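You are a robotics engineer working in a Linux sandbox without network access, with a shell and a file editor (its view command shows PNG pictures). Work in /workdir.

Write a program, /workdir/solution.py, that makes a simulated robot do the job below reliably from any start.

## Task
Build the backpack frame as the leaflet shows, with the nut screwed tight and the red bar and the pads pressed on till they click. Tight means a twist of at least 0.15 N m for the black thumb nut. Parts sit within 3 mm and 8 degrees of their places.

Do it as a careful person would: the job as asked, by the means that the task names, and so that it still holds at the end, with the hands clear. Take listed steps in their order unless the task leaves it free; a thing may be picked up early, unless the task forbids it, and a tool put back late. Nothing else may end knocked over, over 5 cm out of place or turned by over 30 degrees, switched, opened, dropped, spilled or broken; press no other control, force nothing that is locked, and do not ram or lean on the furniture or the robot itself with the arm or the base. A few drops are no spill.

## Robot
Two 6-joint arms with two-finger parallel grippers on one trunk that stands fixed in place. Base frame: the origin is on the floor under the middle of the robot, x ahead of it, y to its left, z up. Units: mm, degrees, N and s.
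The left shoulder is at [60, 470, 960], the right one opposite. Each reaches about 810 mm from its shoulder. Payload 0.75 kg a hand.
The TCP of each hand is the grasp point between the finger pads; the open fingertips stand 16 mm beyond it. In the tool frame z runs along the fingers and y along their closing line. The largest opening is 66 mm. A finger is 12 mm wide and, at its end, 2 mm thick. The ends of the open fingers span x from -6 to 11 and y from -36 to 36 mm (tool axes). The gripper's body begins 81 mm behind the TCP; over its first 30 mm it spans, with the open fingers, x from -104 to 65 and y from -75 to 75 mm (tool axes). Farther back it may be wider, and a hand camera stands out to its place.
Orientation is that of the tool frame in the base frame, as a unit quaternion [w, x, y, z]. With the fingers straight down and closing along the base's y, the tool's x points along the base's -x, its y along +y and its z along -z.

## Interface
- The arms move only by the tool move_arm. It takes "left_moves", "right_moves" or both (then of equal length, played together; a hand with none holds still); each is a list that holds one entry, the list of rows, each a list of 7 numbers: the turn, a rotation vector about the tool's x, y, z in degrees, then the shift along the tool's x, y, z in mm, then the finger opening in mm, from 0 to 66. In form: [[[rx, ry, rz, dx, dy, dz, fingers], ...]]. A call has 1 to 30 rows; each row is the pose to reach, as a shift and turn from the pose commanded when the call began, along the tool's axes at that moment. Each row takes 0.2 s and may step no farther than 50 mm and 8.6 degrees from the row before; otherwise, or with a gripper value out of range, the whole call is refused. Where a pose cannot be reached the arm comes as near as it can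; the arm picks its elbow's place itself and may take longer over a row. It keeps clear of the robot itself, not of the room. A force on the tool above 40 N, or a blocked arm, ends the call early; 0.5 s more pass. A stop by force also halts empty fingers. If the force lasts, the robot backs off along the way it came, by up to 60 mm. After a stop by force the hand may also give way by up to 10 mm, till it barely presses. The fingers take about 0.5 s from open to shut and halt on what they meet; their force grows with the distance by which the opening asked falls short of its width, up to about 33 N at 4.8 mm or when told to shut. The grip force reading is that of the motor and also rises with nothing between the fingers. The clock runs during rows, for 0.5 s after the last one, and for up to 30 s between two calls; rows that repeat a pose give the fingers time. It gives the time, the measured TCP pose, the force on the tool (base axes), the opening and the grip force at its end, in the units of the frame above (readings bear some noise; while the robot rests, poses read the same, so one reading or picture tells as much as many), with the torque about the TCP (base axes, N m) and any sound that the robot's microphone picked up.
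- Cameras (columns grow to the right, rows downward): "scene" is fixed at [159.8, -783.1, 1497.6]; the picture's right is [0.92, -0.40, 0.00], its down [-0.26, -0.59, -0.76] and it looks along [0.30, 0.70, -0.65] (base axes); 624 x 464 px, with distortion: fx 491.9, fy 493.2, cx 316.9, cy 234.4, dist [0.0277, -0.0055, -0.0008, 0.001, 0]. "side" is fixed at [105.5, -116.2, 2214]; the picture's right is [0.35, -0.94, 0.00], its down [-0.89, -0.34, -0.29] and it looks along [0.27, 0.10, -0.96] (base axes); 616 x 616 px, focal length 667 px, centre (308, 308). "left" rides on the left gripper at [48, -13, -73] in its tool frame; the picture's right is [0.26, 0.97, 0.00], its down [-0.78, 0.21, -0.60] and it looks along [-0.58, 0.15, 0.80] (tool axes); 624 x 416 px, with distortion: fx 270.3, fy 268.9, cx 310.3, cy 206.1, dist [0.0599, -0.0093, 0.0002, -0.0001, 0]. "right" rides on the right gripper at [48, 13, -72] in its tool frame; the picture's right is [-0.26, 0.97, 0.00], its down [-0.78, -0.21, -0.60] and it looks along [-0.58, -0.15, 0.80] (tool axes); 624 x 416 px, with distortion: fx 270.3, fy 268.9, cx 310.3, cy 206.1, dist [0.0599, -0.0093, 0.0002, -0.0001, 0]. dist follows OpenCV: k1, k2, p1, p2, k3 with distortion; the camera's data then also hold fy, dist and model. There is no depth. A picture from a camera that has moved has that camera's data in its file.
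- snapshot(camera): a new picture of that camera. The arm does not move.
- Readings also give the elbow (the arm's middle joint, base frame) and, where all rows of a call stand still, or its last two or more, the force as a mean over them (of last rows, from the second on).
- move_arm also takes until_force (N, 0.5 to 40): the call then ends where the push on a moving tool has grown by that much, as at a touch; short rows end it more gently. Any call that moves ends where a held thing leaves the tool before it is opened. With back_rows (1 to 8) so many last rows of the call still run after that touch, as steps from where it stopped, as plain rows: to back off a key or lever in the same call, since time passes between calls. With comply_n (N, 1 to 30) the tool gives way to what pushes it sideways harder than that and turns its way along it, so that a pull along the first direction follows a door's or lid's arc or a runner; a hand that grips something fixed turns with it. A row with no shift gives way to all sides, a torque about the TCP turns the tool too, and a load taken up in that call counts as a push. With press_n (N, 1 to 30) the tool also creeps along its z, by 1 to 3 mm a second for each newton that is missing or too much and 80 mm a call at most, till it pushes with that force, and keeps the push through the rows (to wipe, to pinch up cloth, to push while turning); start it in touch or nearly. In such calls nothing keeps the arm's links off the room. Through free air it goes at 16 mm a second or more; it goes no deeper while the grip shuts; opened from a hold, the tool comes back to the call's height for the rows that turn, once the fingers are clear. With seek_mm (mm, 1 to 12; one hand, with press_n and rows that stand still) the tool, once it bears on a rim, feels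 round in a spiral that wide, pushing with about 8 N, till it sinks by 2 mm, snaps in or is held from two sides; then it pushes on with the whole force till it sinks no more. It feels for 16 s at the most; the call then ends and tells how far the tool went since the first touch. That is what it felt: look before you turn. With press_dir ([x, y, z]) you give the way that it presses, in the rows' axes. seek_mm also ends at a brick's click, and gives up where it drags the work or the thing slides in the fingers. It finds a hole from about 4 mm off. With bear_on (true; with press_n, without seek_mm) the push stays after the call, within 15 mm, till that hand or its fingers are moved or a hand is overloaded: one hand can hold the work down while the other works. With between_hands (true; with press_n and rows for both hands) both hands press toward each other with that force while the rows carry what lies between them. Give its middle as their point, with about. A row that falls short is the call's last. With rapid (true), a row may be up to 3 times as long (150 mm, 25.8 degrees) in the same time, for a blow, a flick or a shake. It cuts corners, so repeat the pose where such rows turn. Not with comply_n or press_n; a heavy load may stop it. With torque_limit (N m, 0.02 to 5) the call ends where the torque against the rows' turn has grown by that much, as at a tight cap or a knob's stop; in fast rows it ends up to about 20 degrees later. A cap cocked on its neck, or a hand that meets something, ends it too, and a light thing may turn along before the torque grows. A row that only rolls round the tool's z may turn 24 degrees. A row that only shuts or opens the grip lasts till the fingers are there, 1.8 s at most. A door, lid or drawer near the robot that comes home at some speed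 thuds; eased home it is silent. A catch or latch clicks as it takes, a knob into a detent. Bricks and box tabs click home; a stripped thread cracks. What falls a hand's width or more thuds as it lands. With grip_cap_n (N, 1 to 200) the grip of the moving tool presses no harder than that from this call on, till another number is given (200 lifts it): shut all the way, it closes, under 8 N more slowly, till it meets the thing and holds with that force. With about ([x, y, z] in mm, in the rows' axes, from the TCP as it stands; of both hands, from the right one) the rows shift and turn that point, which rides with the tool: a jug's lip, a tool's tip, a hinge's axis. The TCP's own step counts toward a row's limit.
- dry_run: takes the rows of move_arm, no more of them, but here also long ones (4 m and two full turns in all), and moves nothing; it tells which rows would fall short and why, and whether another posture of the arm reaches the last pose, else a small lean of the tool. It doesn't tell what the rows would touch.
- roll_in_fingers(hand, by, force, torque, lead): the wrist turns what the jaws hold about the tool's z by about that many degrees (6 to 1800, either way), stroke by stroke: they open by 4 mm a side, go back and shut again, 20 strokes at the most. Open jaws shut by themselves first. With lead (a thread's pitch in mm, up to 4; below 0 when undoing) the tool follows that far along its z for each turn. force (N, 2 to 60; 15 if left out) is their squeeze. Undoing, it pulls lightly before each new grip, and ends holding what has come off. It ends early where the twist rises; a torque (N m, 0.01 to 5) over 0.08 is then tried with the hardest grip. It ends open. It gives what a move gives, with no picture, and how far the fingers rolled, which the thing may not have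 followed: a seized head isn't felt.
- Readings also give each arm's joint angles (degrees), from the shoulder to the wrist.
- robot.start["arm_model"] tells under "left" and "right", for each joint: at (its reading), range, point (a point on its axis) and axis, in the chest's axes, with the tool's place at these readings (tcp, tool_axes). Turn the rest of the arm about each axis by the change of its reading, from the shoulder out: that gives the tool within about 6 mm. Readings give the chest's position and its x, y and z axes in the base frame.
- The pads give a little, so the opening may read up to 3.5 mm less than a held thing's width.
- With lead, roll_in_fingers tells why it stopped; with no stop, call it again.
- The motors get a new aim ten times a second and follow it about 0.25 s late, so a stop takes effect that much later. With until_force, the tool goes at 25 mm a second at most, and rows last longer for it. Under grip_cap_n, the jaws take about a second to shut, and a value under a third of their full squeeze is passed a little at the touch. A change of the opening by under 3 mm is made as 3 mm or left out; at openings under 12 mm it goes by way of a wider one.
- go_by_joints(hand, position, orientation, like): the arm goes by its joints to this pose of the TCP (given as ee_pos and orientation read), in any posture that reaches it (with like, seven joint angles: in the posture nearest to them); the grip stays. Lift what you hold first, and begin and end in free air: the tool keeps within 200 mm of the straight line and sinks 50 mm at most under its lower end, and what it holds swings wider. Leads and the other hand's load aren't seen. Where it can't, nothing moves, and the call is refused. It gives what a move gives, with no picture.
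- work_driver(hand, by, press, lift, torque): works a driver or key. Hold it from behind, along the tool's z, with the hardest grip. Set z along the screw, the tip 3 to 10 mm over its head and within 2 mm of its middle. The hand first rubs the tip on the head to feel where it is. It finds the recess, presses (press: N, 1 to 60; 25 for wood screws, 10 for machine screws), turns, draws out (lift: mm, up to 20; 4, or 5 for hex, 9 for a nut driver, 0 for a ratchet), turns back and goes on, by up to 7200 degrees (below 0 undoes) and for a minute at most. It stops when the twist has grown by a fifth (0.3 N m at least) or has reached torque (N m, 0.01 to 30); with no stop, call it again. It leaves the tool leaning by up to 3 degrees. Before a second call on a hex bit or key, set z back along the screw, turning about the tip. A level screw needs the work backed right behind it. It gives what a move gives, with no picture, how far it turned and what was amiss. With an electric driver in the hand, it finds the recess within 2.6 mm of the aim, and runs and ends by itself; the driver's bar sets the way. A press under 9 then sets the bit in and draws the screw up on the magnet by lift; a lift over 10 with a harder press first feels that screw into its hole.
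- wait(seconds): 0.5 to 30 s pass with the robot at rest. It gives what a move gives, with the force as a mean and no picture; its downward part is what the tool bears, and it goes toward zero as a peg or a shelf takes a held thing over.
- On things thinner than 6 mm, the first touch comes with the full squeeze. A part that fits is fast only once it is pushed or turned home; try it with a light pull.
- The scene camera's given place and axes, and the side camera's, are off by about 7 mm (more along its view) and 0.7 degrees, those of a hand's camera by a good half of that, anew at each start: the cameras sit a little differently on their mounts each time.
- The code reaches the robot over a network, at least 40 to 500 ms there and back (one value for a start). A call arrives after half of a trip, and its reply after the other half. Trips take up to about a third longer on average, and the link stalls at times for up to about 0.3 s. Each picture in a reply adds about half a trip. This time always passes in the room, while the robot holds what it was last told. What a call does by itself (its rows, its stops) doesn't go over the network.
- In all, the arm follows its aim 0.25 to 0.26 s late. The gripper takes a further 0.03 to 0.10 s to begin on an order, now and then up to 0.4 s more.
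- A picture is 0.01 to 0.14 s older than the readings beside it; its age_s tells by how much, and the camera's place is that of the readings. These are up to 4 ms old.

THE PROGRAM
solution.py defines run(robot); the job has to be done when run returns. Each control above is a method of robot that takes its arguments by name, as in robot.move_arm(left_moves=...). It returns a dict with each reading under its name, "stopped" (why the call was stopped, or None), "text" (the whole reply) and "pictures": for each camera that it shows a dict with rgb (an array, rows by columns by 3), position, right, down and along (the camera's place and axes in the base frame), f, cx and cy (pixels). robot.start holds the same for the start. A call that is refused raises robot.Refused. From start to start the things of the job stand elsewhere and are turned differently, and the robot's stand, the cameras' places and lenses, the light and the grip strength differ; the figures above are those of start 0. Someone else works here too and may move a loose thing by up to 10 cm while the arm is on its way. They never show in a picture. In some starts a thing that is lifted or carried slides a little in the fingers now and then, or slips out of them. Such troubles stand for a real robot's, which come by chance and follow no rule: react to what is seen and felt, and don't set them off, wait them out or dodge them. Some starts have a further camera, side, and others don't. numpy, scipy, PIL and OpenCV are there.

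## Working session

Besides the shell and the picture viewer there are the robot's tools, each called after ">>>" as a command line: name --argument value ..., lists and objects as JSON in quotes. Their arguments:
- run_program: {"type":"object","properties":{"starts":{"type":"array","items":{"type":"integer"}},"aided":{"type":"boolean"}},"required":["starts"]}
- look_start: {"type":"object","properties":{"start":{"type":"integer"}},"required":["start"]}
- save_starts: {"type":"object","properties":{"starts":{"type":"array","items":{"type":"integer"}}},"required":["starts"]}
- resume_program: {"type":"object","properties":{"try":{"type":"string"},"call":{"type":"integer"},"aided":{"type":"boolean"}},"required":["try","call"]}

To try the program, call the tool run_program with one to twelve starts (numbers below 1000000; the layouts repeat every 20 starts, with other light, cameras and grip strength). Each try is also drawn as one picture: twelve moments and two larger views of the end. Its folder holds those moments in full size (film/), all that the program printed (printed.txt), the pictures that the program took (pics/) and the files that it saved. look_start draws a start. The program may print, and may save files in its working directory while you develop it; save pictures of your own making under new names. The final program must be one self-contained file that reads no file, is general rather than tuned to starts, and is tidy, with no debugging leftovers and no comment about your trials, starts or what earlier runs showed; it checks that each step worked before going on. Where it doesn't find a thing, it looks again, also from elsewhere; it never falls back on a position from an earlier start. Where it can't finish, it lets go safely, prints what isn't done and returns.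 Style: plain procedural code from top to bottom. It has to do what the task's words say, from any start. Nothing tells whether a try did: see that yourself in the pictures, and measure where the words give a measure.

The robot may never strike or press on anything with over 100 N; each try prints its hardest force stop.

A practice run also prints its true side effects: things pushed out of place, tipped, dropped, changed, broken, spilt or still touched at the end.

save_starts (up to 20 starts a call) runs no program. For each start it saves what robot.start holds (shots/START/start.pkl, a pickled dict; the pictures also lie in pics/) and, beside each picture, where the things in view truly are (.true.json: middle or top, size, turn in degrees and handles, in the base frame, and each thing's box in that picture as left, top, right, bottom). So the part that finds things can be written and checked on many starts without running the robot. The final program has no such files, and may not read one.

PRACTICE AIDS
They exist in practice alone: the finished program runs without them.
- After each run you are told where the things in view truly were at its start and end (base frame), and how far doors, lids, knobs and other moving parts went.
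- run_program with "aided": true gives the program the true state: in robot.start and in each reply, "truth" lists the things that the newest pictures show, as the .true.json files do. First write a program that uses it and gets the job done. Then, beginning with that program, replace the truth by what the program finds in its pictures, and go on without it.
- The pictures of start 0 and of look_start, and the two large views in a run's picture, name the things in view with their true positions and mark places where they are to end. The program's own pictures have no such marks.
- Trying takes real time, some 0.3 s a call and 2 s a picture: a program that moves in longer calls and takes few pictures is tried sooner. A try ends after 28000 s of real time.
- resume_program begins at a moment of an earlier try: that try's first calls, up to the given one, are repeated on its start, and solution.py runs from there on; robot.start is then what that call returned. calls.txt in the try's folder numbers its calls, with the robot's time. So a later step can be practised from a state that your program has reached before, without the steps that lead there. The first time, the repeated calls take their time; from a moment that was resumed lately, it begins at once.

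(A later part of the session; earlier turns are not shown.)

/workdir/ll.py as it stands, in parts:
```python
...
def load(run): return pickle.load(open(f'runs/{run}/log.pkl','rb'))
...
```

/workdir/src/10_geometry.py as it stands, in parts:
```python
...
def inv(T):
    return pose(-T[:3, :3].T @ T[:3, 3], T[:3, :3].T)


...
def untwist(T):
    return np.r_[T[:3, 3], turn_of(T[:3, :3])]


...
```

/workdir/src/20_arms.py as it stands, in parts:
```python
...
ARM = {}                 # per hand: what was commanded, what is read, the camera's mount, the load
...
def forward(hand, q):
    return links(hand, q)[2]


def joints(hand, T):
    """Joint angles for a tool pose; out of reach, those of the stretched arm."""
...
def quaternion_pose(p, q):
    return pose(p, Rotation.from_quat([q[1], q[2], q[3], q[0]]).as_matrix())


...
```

View /workdir/v/a.png

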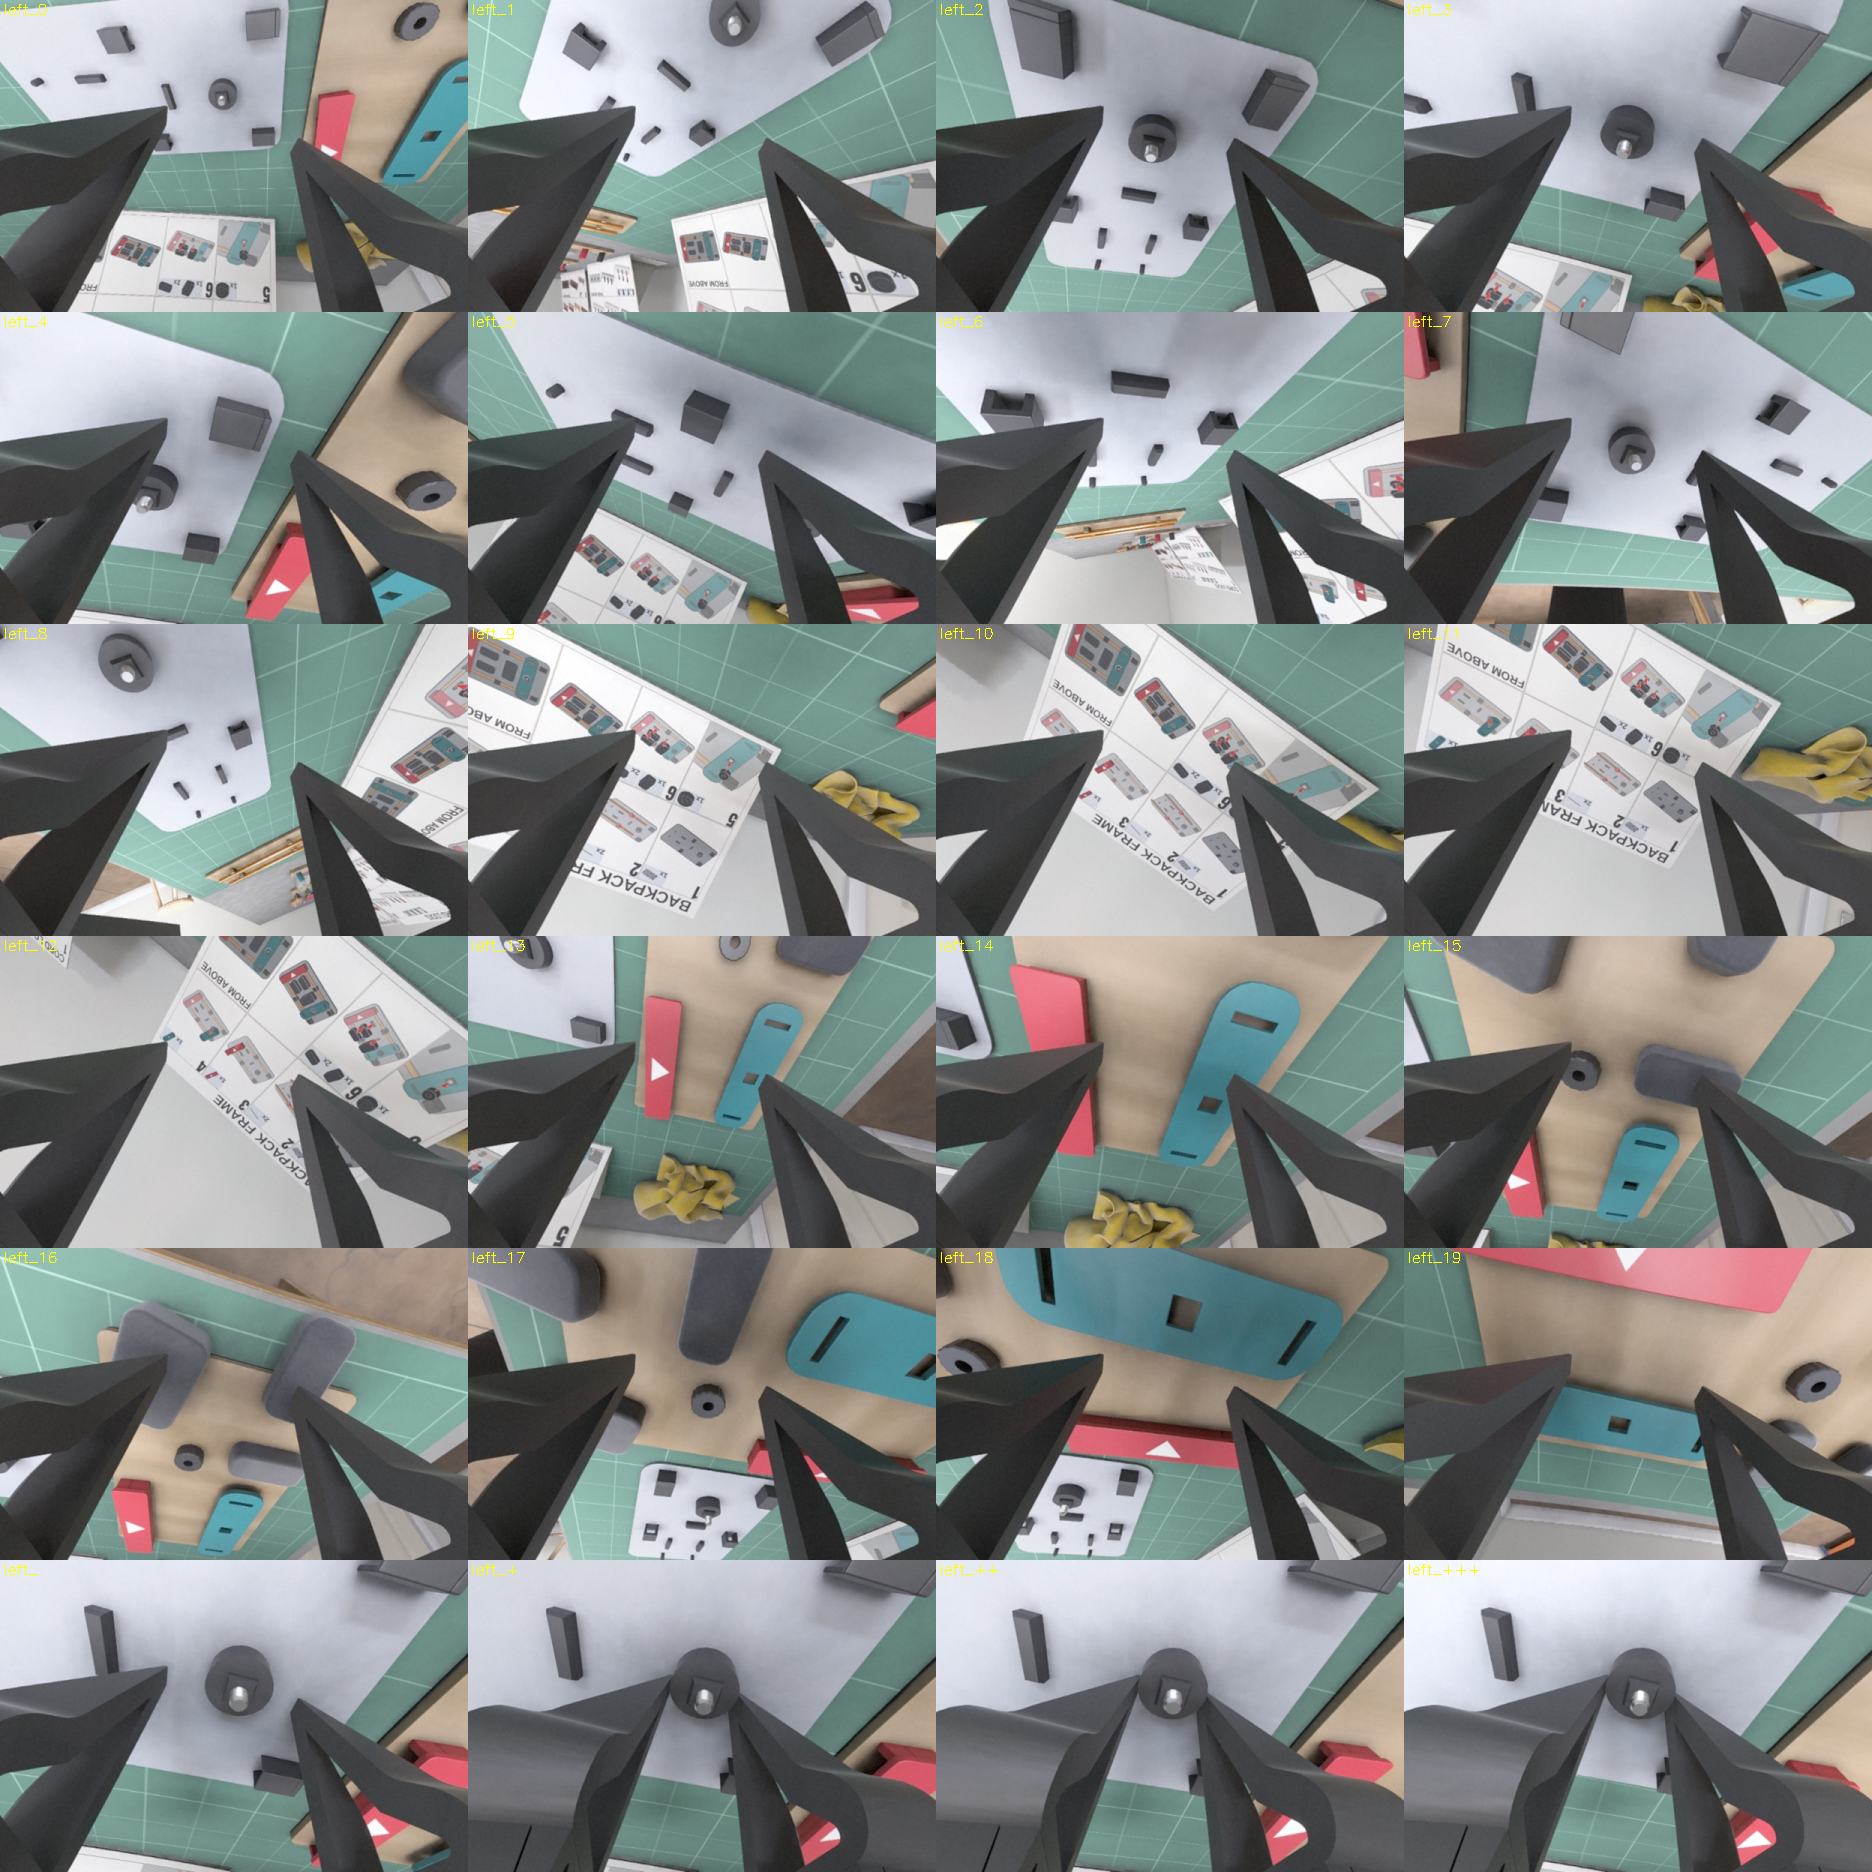

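View /workdir/v/b.png

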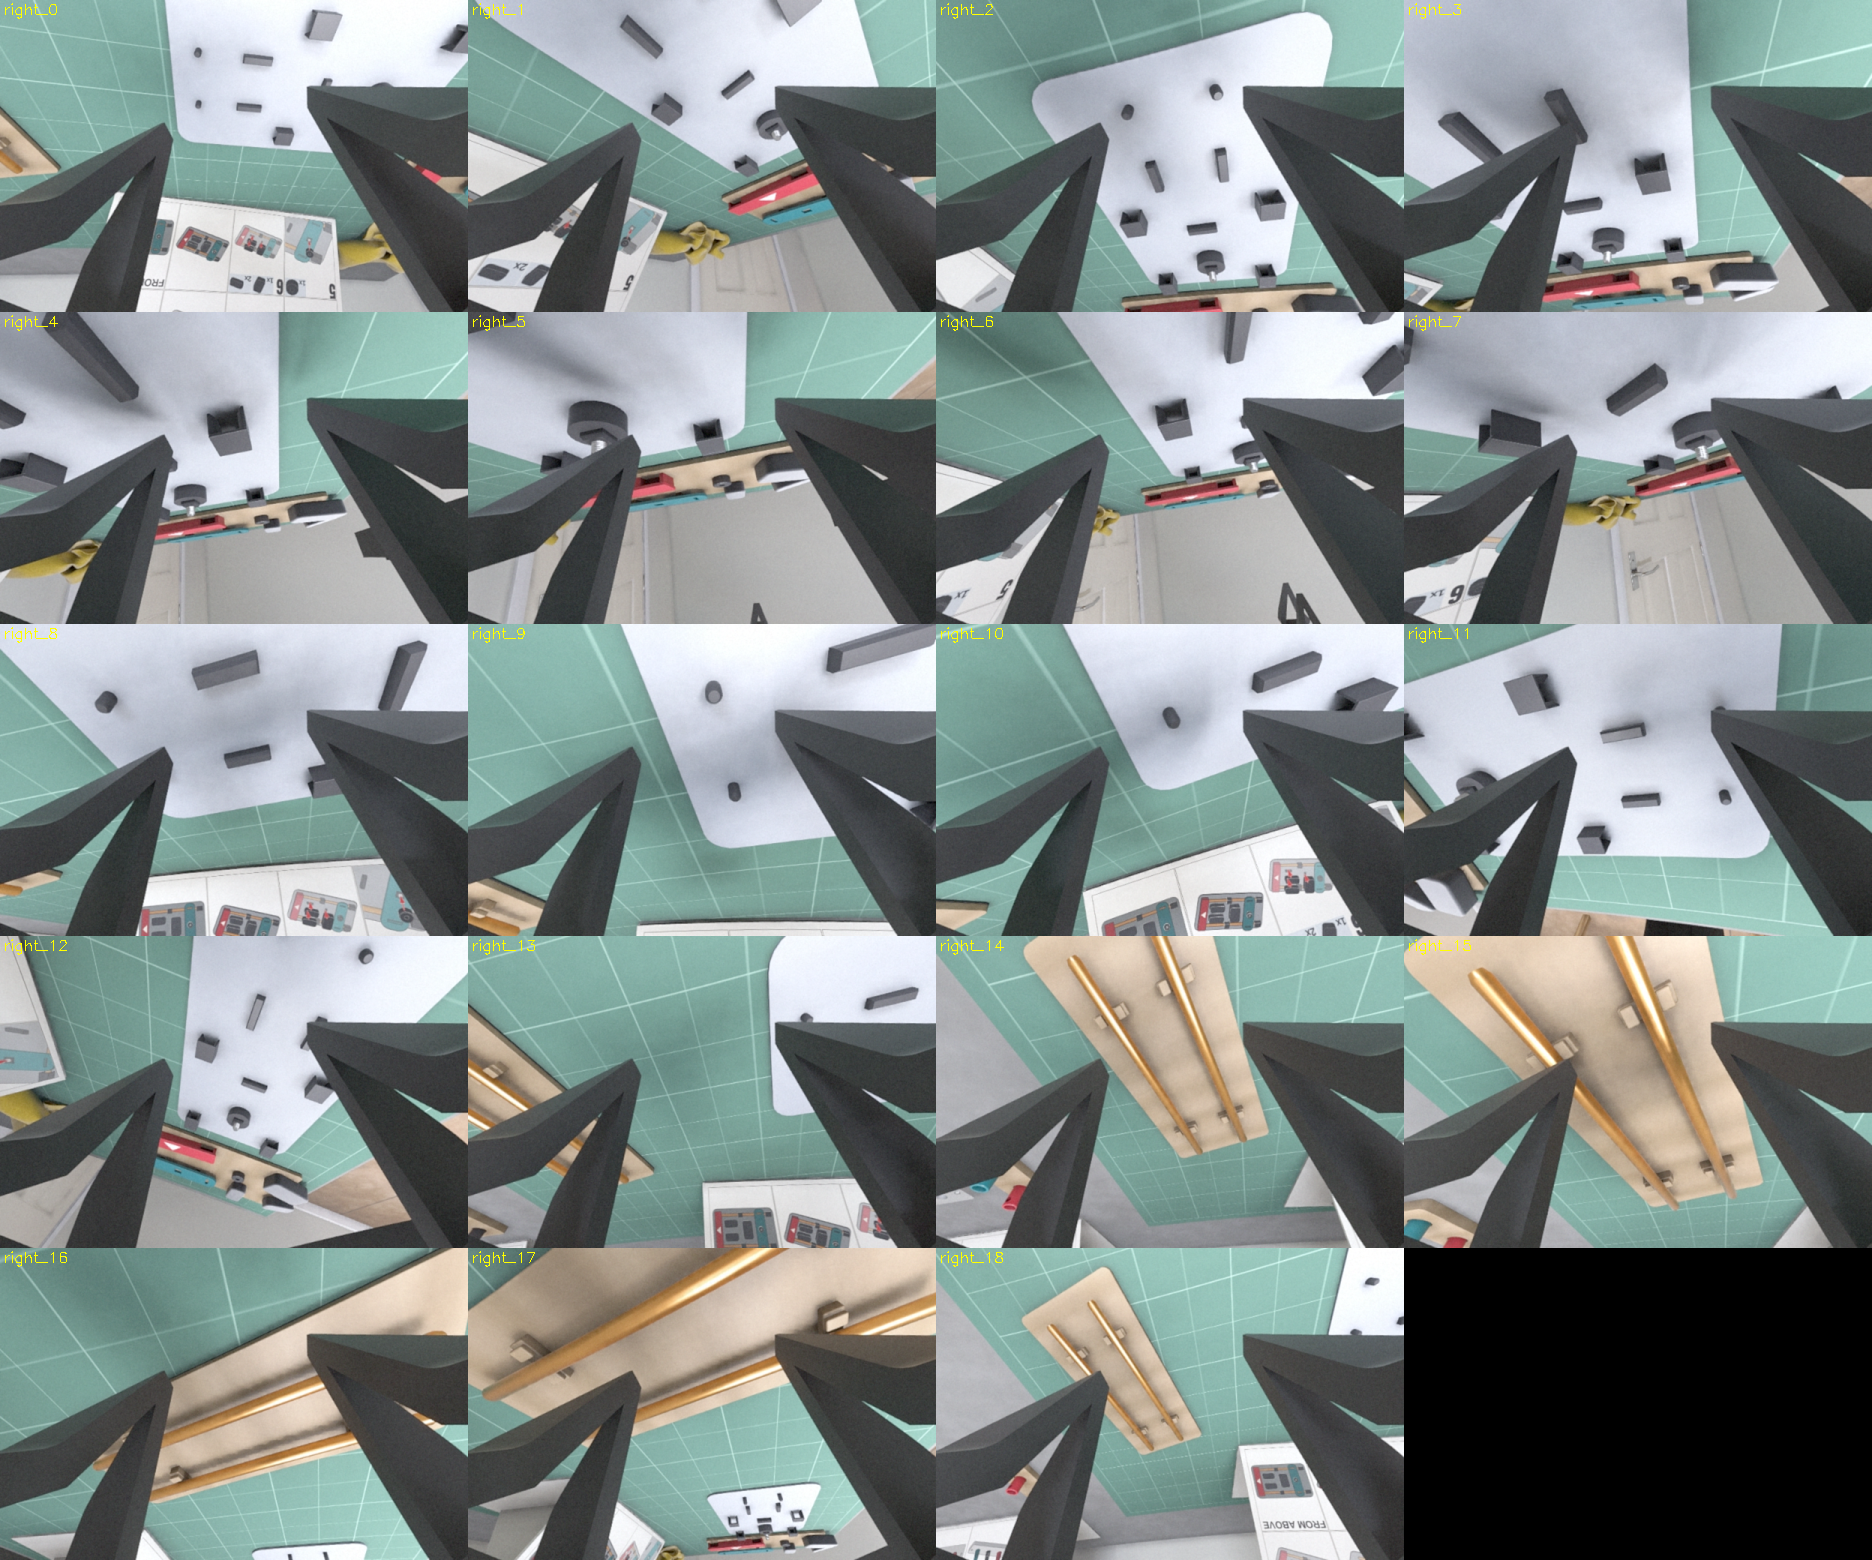

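```bash
cd /workdir && cat > t.py <<'E'
import pickle,numpy as np
np.set_printoptions(suppress=True,linewidth=200,precision=2,floatmode='fixed',sign=' ')
L=pickle.load(open('runs/006_start3/log.pkl','rb'))
pc=None
for name,k,b,g,c,r,w in L[:48]:
    print(f'{name:5s}{k}', 'want',np.clip(g-b,-9,9),'dcmd',np.clip(c-pc,-9,9) if pc is not None else '', 'got',np.clip(r-b,-9,9),'r-c',r-c)
    pc=c
E
python t.py
```

```text
far  0 want [-9.00  9.00 -9.00  9.00  4.71 -9.00] dcmd  got [-9.00  9.00 -9.00  9.00  4.65 -9.00] r-c [ 0.03  0.09  1.41 -0.29 -0.33  0.06]
far  1 want [ 0.12  0.26 -0.29 -0.16  0.06  0.16] dcmd [ 0.30  0.25 -0.28 -0.36  0.06  0.44] got [ 0.11  0.36 -0.49  0.02  0.08  0.15] r-c [-0.16  0.20  1.20  0.09 -0.31 -0.22]
far  2 want [ 0.01 -0.10  0.20 -0.18 -0.02  0.00] dcmd [ 0.01 -2.22  1.28 -0.17 -0.02  0.00] got [-0.00 -0.15  0.49 -0.07  0.00  0.10] r-c [-0.17  2.26  0.41  0.19 -0.29 -0.13]
far  3 want [ 0.01  0.05 -0.28 -0.10 -0.02 -0.09] dcmd [ 0.01  2.06 -1.08 -0.10 -0.02 -0.40] got [ 0.00  0.00 -0.14 -0.16 -0.04 -0.22] r-c [-0.18  0.20  1.35  0.13 -0.31  0.04]
down 0 want [ 0.01  1.34  1.21  0.08 -2.43 -0.88] dcmd [ 0.01  1.32  2.36  0.61 -3.01 -0.89] got [ 0.02  1.47  1.28  0.16 -2.72 -0.82] r-c [-0.16  0.34  0.28 -0.32 -0.03  0.11]
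down 1 want [-0.02 -0.13 -0.07 -0.08  0.30 -0.06] dcmd [-0.02 -2.09 -1.00 -0.38  0.56 -0.06] got [ 0.05  0.01 -0.57 -0.17  0.35 -0.11] r-c [-0.09  2.45  0.70 -0.12 -0.24  0.06]
d4   0 want [-0.07  0.15  0.71  0.11 -0.51 -0.14] dcmd [-0.27  2.31  1.19  0.36 -0.93 -0.14] got [-0.01  0.03  1.06  0.18 -0.96 -0.08] r-c [ 0.17  0.16  0.57 -0.30 -0.27  0.13]
d4   0 want [-0.05  0.41 -0.16 -0.06 -0.00 -0.25] dcmd [-0.05  0.41 -0.63 -0.31 -0.00 -0.25] got [-0.03  0.94 -0.90 -0.12  0.25 -0.23] r-c [ 0.19  0.70  0.31 -0.10 -0.01  0.15]
side 0 want [-0.27 -1.01  1.70  0.03 -0.60 -0.42] dcmd [-0.27 -2.61  1.68  0.03 -0.61 -0.42] got [-0.46 -0.52  0.80 -0.07 -0.09 -0.52] r-c [ 0.00  2.78 -0.57 -0.20  0.51  0.04]
side 1 want [ 0.19 -0.48  0.89  0.10 -0.52  0.10] dcmd [ 0.34 -0.45  0.78  0.25 -0.48  0.37] got [ 0.06 -0.59  0.99  0.25 -0.67  0.08] r-c [-0.28  2.64 -0.37 -0.20  0.31 -0.25]
side 2 want [ 0.13  0.11 -0.09 -0.16  0.16  0.02] dcmd [ 0.12  2.35 -1.35 -0.30  0.74  0.02] got [ 0.17  0.02 -0.21 -0.09  0.15  0.09] r-c [-0.23  0.31  0.78  0.01 -0.28 -0.18]
d4   0 want [ 0.20  0.96 -0.64 -0.02 -0.19  0.11] dcmd [ 0.20  0.95 -0.64 -0.02 -0.60  0.11] got [ 0.24  1.29 -1.12 -0.04  0.11  0.23] r-c [-0.20  0.66  0.30 -0.01  0.42 -0.06]
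far  0 want [ 3.08 -9.00  9.00  0.21 -9.00  9.00] dcmd [ 3.07 -9.00  9.00  0.39 -9.00  9.00] got [ 3.12 -9.00  9.00  0.17 -9.00  9.00] r-c [-0.15  1.85 -0.00 -0.23  0.27  0.04]
far  1 want [-0.04  0.18 -0.02  0.04 -0.14 -0.22] dcmd [-0.27  1.63 -0.02  0.03 -0.14 -0.28] got [ 0.00  0.11 -0.05  0.02 -0.31 -0.08] r-c [ 0.12  0.33 -0.04 -0.24  0.10  0.25]
far  2 want [-0.04  0.06  0.03  0.01  0.17 -0.14] dcmd [-0.04  0.06  0.03  0.01  0.54 -0.14] got [ 0.02  0.04  0.11 -0.00  0.03 -0.11] r-c [ 0.19  0.31  0.04 -0.26 -0.41  0.27]
far  3 want [-0.06  0.03 -0.08  0.01  0.14 -0.03] dcmd [-0.06  0.03 -0.70  0.01  0.13 -0.03] got [-0.12  0.10 -0.08  0.20  0.49 -0.29] r-c [ 0.13  0.38  0.66 -0.07 -0.05  0.01]
down 0 want [ 0.06  2.14  0.61  1.08 -2.94 -1.42] dcmd [ 0.36  2.13  1.31  1.09 -3.14 -1.44] got [ 0.05  2.22  0.31  0.73 -2.60 -1.23] r-c [-0.17  0.47 -0.33 -0.42  0.49  0.23]
down 1 want [ 0.00 -0.08  0.30  0.34 -0.34 -0.20] dcmd [ 0.00 -1.60  0.29  0.33 -0.33 -0.19] got [ 0.04  0.01  0.37  0.39 -0.32 -0.22] r-c [-0.13  2.09 -0.26 -0.37  0.49  0.20]
d4   0 want [-0.04  0.36  0.03  0.23 -0.52 -0.33] dcmd [-0.25  2.03  0.03  0.22 -0.50 -0.33] got [-0.06  0.10  0.68  0.38 -1.25 -0.30] r-c [ 0.06  0.16  0.39 -0.21 -0.26  0.22]
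d4   0 want [ 0.02  0.73 -0.57  0.12  0.23 -0.38] dcmd [ 0.02  0.69 -0.82  0.12  0.18 -0.38] got [-0.03  0.94 -0.43  0.62  0.30 -1.08] r-c [ 0.00  0.41  0.78  0.30 -0.14 -0.48]
side 0 want [-0.05 -0.30  0.02 -0.44 -0.10  0.53] dcmd [-0.05 -1.88  0.02 -0.21 -0.41  0.15] got [ 0.11 -0.36 -0.13 -0.73 -0.22  0.78] r-c [ 0.16  1.94  0.63 -0.23  0.05  0.14]
side 1 want [-0.16  0.06  0.15  0.29  0.12 -0.25] dcmd [-0.16  1.58  0.80  0.17  0.36 -0.13] got [-0.20 -0.04  0.25  0.61  0.24 -0.63] r-c [ 0.12  0.33  0.07  0.21 -0.06 -0.36]
side 2 want [ 0.04  0.09 -0.09 -0.32 -0.12  0.38] dcmd [ 0.04  0.09 -0.70 -0.11 -0.32  0.10] got [-0.01  0.18 -0.09 -0.15 -0.07  0.30] r-c [ 0.07  0.42  0.68  0.18  0.19 -0.16]
d4   0 want [ 0.16  0.58 -0.07  0.11 -0.63 -0.20] dcmd [ 0.40  0.58 -0.07  0.32 -0.63 -0.30] got [ 0.22  0.45 -0.19 -0.15 -0.64  0.30] r-c [-0.11  0.29  0.56 -0.30  0.17  0.45]
far  0 want [ 3.98  9.00 -9.00 -9.00  9.00  9.00] dcmd [ 4.00  9.00 -9.00 -9.00  9.00  9.00] got [ 3.99  9.00 -9.00 -9.00  9.00  9.00] r-c [-0.12  0.36  1.09  0.25 -0.41 -0.20]
far  1 want [-0.01  0.11 -0.32 -0.00  0.26  0.10] dcmd [-0.01  0.10 -0.31 -0.00  0.26  0.10] got [ 0.00  0.05 -0.11  0.00  0.05 -0.01] r-c [-0.11  0.31  1.29  0.26 -0.62 -0.31]
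far  2 want [-0.01  0.05 -0.21 -0.00  0.21  0.11] dcmd [-0.01  0.05 -0.20 -0.00  0.20  0.11] got [-0.05  0.33 -0.93  0.12  0.85  0.26] r-c [-0.15  0.59  0.55  0.37  0.04 -0.16]
far  3 want [ 0.04 -0.28  0.72 -0.12 -0.64 -0.15] dcmd [ 0.04 -2.17  1.14 -0.12 -0.75 -0.22] got [ 0.07 -0.19  0.32 -0.24 -0.47  0.06] r-c [-0.11  2.57 -0.28  0.25  0.31  0.13]
down 0 want [-0.03  0.82  2.49  0.04 -3.14  0.15] dcmd [-0.03  2.91  2.37  0.08 -3.08  0.40] got [-0.02  1.01  2.10 -0.08 -2.75  0.26] r-c [-0.09  0.67 -0.55  0.10  0.64 -0.01]
down 1 want [-0.02 -0.19  0.39  0.12 -0.39 -0.11] dcmd [-0.02 -2.03  0.36  0.12 -0.37 -0.06] got [ 0.03 -0.05  0.17 -0.01 -0.23  0.06] r-c [-0.04  2.65 -0.74 -0.03  0.78  0.10]
d4   0 want [-0.05  0.08  0.56  0.11 -0.72 -0.09] dcmd [-0.19  2.19  0.52  0.10 -0.68 -0.09] got [ 0.02  0.51  0.32  0.09 -0.60  0.08] r-c [ 0.16  0.97 -0.94 -0.04  0.87  0.27]
d4   0 want [-0.07 -0.20  0.56 -0.00 -0.67 -0.11] dcmd [-0.07 -1.74  0.51 -0.00 -0.64 -0.10] got [-0.00 -0.22  1.07 -0.03 -0.85  0.02] r-c [ 0.23  2.49 -0.39 -0.07  0.66  0.40]
side 0 want [ 0.03 -0.00 -0.47  0.01  0.18 -0.03] dcmd [ 0.03 -0.00 -1.63  0.01  0.98 -0.03] got [-0.04  0.27 -1.55  0.17  0.94 -0.12] r-c [ 0.16  2.76 -0.32  0.08  0.61  0.30]
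side 1 want [ 0.07 -0.27  1.08 -0.15 -0.76  0.09] dcmd [ 0.37 -0.25  1.20 -0.30 -0.76  0.50] got [ 0.04 -0.28  0.88 -0.14 -0.70  0.15] r-c [-0.17  2.73 -0.63  0.24  0.67 -0.05]
side 2 want [ 0.03  0.01  0.20 -0.01 -0.06 -0.05] dcmd [ 0.03  0.01  0.20 -0.01 -0.06 -0.04] got [ 0.01 -0.49  1.07  0.10 -0.58  0.05] r-c [-0.19  2.23  0.24  0.35  0.15  0.04]
d4   0 want [-0.07  0.83 -0.54 -0.12 -0.15 -0.12] dcmd [-0.36  2.39 -0.91 -0.12 -0.16 -0.12] got [-0.05  0.01  0.23 -0.12 -0.93 -0.04] r-c [ 0.11 -0.16  1.38  0.34 -0.63  0.12]
far  0 want [-1.52 -9.00  9.00  9.00 -9.00 -9.00] dcmd [-1.51 -9.00  9.00  9.00 -9.00 -9.00] got [-1.37 -9.00  9.00  9.00 -9.00 -9.00] r-c [ 0.26  2.12 -0.36 -0.37  0.55  0.80]
far  1 want [-0.15 -0.20 -0.05  0.44 -0.22 -0.86] dcmd [-0.15 -0.20 -0.96  0.42 -0.21 -0.75] got [-0.23 -0.37  0.09  0.79 -0.63 -1.32] r-c [ 0.17  1.94  0.68 -0.00  0.13  0.23]
far  2 want [ 0.08  0.17 -0.14 -0.35  0.41  0.46] dcmd [ 0.40  1.54 -0.13 -0.45  0.54  0.76] got [-0.04  0.03 -0.14 -0.08  0.21  0.02] r-c [-0.26  0.43  0.67  0.37 -0.20 -0.51]
far  3 want [ 0.12  0.14  0.01 -0.27  0.20  0.44] dcmd [ 0.12  0.14  0.01 -0.26  0.20  0.41] got [ 0.03  0.03  0.07 -0.08  0.15  0.30] r-c [-0.35  0.33  0.73  0.55 -0.25 -0.62]
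down 0 want [ 0.09  2.14  0.86  0.02 -2.90 -0.15] dcmd [ 0.09  2.05  2.01  0.02 -3.47 -0.87] got [ 0.28  1.96  1.45 -0.55 -2.94 -0.25] r-c [-0.15  0.24  0.17 -0.02  0.28  0.01]
down 1 want [-0.19  0.18 -0.59  0.57  0.04  0.10] dcmd [-0.50  0.17 -0.94  0.59  0.04  0.33] got [-0.20  0.17 -0.14  0.27 -0.18  0.34] r-c [ 0.14  0.25  0.98 -0.34  0.07  0.03]
d4   0 want [ 0.01  0.43 -0.30  0.34 -0.36 -0.31] dcmd [ 0.01  0.42 -0.27  0.33 -0.37 -0.36] got [-0.00  0.39 -0.31  0.31 -0.22 -0.11] r-c [ 0.13  0.22  0.94 -0.36  0.22  0.27]
d4   0 want [ 0.01  0.47  0.16  0.08 -0.72 -0.26] dcmd [ 0.01  0.46  1.37  0.07 -0.72 -0.25] got [-0.04  0.61  0.46  0.24 -0.76 -0.36] r-c [ 0.08  0.38  0.04 -0.19  0.19  0.16]
side 0 want [ 0.07  0.36 -1.22 -0.20  0.45  0.17] dcmd [ 0.30  0.36 -1.83 -0.46  0.75  0.48] got [ 0.08  0.30 -1.05 -0.30  0.53  0.32] r-c [-0.14  0.32  0.82 -0.03 -0.04 -0.00]
side 1 want [-0.01  0.06 -0.17  0.09 -0.08 -0.14] dcmd [-0.01  0.06 -0.17  0.26 -0.33 -0.25] got [ 0.04  0.07 -0.13  0.23 -0.24  0.02] r-c [-0.09  0.33  0.86 -0.06  0.05  0.27]
side 2 want [-0.05 -0.01 -0.04 -0.14  0.17 -0.16] dcmd [-0.28 -0.01 -0.04 -0.23  0.31 -0.16] got [-0.11  0.06 -0.13  0.13  0.10 -0.70] r-c [ 0.09  0.40  0.77  0.30 -0.15 -0.28]
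d4   0 want [ 0.04 -0.02  1.17 -0.17 -1.06  0.39] dcmd [ 0.04 -0.02  2.12 -0.16 -1.39  0.21] got [ 0.02 -0.06  1.80 -0.16 -1.30  0.42] r-c [ 0.08  0.36  0.45  0.31 -0.07 -0.07]
```

```bash
cd /workdir && cat > t.py <<'E'
import pickle,numpy as np,ll
exec(open('src/10_geometry.py').read()); exec(open('src/20_arms.py').read())
np.set_printoptions(suppress=True,linewidth=200,precision=2,floatmode='fixed',sign=' ')
ARM['left']=dict(shoulder=np.array([60,470,960.]));ARM['right']=dict(shoulder=np.array([60,-470,960.]))
L=ll.load('005_start2')
D=[];last=None;n=0
for tag,r,c in L:
    if 'snap' in tag:
        continue
    h='left'
    q=joints(h,quaternion_pose(r[h+'_ee_pos'],r[h+'_orientation'])); j=np.delete(np.array(r[h+'_joint angles']),2)+[0,11.31,-11.31,0,0,0]
    if last is None or np.abs(j-last).max()>.05:
        n+=1
        if n<25: print(tag,r[h+'_ee_pos'],r[h+'_orientation'],j,q-j,untwist(inv(forward(h,j))@quaternion_pose(r[h+'_ee_pos'],r[h+'_orientation'])))
        D.append(np.r_[q-j,untwist(inv(forward(h,j))@quaternion_pose(r[h+'_ee_pos'],r[h+'_orientation']))])
    last=j
print(np.mean(D,0),np.std(D,0))
p=[r for t,r,c in L if 'snap' in t][0]['pictures']; p=list(p.values())[0]; print({k:v for k,v in p.items() if k!='rgb'})
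E
python t.py
```

```text
jump [379.2, 399.8, 943.6] [-0.011, 0.0, 1.0, 0.002] [  12.40   10.51  102.59    0.00   68.20   12.30] [-24.77  -0.12   0.04  -0.05   0.06 -24.66] [   0.62 -140.46    0.21   -0.51   -0.01    0.09]
jump [378.9, 399.9, 943.3] [-0.011, 0.0, 1.0, 0.002] [  12.40   10.51  102.69    0.00   68.20   12.30] [-24.77  -0.15   0.04  -0.05  -0.01 -24.65] [   0.38 -140.24    0.08   -0.53   -0.11    0.09]
V0 [378.5, 399.7, 943.0] [-0.011, 0.0, 1.0, 0.002] [  12.40   10.41  102.79    0.00   68.10   12.30] [-24.82  -0.09   0.05  -0.05   0.02 -24.70] [   0.60 -140.40    0.43   -0.51   -0.01    0.09]
V3 [378.1, 399.9, 943.1] [-0.011, 0.0, 1.0, 0.002] [  12.40   10.31  102.89    0.00   68.10   12.30] [-24.80  -0.07   0.03  -0.05   0.02 -24.68] [   0.49 -140.09    0.42   -0.51   -0.01    0.09]
V6 [378.0, 400.2, 943.4] [-0.011, 0.0, 1.0, 0.002] [  12.30   10.21  102.89    0.00   68.10   12.30] [-24.65  -0.02   0.03  -0.05   0.07 -24.63] [   0.49 -139.24    0.63   -0.48    0.09   -0.01]
V7 [378.0, 400.2, 943.6] [-0.01, 0.0, 1.0, 0.002] [  12.30   10.21  102.99    0.00   68.10   12.30] [-24.67  -0.11  -0.01  -0.02  -0.01 -24.66] [  -0.04 -139.13   -0.00   -0.51   -0.12   -0.01]
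V8 [377.9, 400.3, 943.6] [-0.01, 0.0, 1.0, 0.002] [  12.30   10.11  102.99    0.00   68.10   12.30] [-24.65  -0.03   0.01  -0.02  -0.01 -24.64] [   0.08 -139.03    0.51   -0.48   -0.03   -0.00]
V10 [377.9, 400.3, 943.8] [-0.01, 0.0, 1.0, 0.002] [  12.30   10.11  102.99    0.00   68.00   12.30] [-24.65  -0.04  -0.01  -0.02   0.12 -24.64] [   0.43 -139.11    0.26   -0.46    0.07   -0.00]
V14 [377.8, 400.7, 944.0] [-0.009, 0.0, 1.0, 0.002] [  12.30   10.01  102.99    0.00   68.00   12.30] [-24.60  -0.06   0.08   0.00   0.03 -24.61] [   0.55 -138.71    0.58   -0.44    0.05   -0.00]
s [377.6, 400.5, 944.6] [-0.008, 0.0, 1.0, 0.002] [  12.30    9.91  102.99    0.00   68.00   12.30] [-24.66  -0.10   0.13   0.03   0.02 -24.67] [   0.78 -138.92    0.50   -0.42    0.04   -0.00]
step [377.6, 400.5, 944.9] [-0.008, 0.0, 1.0, 0.002] [  12.30    9.91  102.99    0.00   68.00   12.20] [-24.66  -0.12   0.09   0.03   0.08 -24.57] [   1.02 -138.92    0.20   -0.42    0.04    0.10]
step [377.7, 400.5, 945.1] [-0.007, 0.0, 1.0, 0.002] [  12.30    9.81  102.99    0.00   68.00   12.20] [-24.67  -0.09   0.13   0.06  -0.00 -24.59] [   0.94 -138.92    0.51   -0.40    0.02    0.10]
V0 [358.7, 251.1, 898.4] [0.093, 0.54, 0.836, -0.027] [ 34.70  15.21 107.19   3.80  46.90 -33.40] [-69.46  -0.14   0.14  -7.54  -0.02  66.65] [ 393.65 -180.95  -64.23   20.99   -0.03  129.28]
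V1 [448.9, 91.3, 911.0] [0.18, 0.6, 0.775, 0.083] [ 49.10  39.81  69.79 -16.70  52.90 -18.30] [-98.18  -0.13   0.04  33.38  -0.03  36.67] [ 727.04 -202.18  -65.89   13.39   -0.10  148.52]
V2 [471.7, 101.9, 907.3] [0.087, 0.642, 0.761, -0.026] [ 40.80  47.31  54.99   3.00  67.70 -40.40] [-81.56  -0.15   0.17  -6.09  -0.01  80.87] [ 716.85 -127.79 -111.25   24.50    0.08  158.08]
V3 [472.0, 325.3, 887.1] [0.081, 0.688, 0.72, -0.038] [ 15.60  29.51  88.89   9.90  55.80 -77.00] [-31.20  -0.06   0.02 -19.83   0.06 153.96] [284.92 -14.08 -48.34  28.96   0.04 171.87]
V4 [510.4, 206.2, 903.3] [0.08, 0.706, 0.702, 0.048] [ 31.60  41.11  66.59  -3.60  62.10 -57.40] [-63.18  -0.14   0.13   7.20   0.03 114.75] [ 527.52    1.79  -24.79   -8.21   -0.03 -179.56]
V5 [497.3, 297.1, 870.6] [0.024, 0.772, 0.635, 0.011] [ 21.50  38.31  77.29   0.20  61.30 -79.90] [-42.97  -0.07   0.14  -0.47   0.01 159.67] [ 339.19   68.35   -7.78   -3.68   -0.14 -157.59]
V6 [321.4, 196.0, 873.3] [0.038, 0.383, 0.922, -0.035] [ 45.30  21.81 103.19   2.60  49.40  -1.40] [-90.58  -0.06   0.02  -5.25   0.10   2.86] [ 386.02 -385.84  -51.78   11.95    0.07   89.69]
V7 [441.4, 283.4, 910.1] [0.003, 0.702, 0.712, -0.002] [ 25.90  29.01  84.19   0.30  66.50 -63.50] [-51.82  -0.12   0.03  -0.66   0.14 126.91] [373.13  -4.07  -3.22   1.22   0.10 178.47]
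V8 [416.1, 127.2, 894.7] [0.054, 0.633, 0.772, -0.002] [ 44.00  38.91  71.49  -0.30  63.50 -34.70] [-88.02  -0.12   0.18   0.61  -0.15  69.26] [ 670.68 -134.21  -48.44   11.38   -0.08  156.84]
V9 [468.5, -5.4, 918.4] [0.167, 0.351, 0.921, 0.03] [ 53.50  64.91  21.89 -13.40  79.00  12.70] [-106.99   -0.23    0.36   26.79   -0.21  -25.42] [ 624.34 -715.01  -58.18    7.67   -0.05   82.15]
V10 [517.9, 68.3, 911.4] [0.078, 0.822, 0.564, 0.01] [ 40.90  66.01  19.49   1.10  85.60 -70.30] [-81.78  -0.25   0.30  -2.25  -0.09 140.51] [ 745.80  284.23  -94.09  -17.25   -0.01 -137.63]
V11 [486.9, 169.5, 813.6] [-0.011, 0.733, 0.68, -0.01] [ 34.80  55.61  57.89   0.80  68.00 -59.80] [-69.62  -0.10   0.12  -1.72  -0.04 119.63] [ 599.00   45.44    2.23    0.59   -0.07 -171.42]
[ -77.21   -0.12    0.11   -0.58   -0.02  -43.56  106.23 -515.18  -66.60   11.40   -0.04   16.24] [  21.63    0.05    0.07    5.04    0.08   72.52  226.00  291.06   36.52   10.22    0.07   68.23]
{'position': array([ 399.90, -303.40,  946.30]), 'right': array([-0.89,  0.40, -0.22]), 'down': array([ 0.09,  0.63,  0.77]), 'along': array([ 0.45,  0.67, -0.60]), 'f': 270.3, 'cx': 310.3, 'cy': 206.1, 'fy': 268.9, 'dist': array([ 0.06, -0.01,  0.00, -0.00,  0.00]), 'model': 'radial', 'age_s': 0.042}
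```

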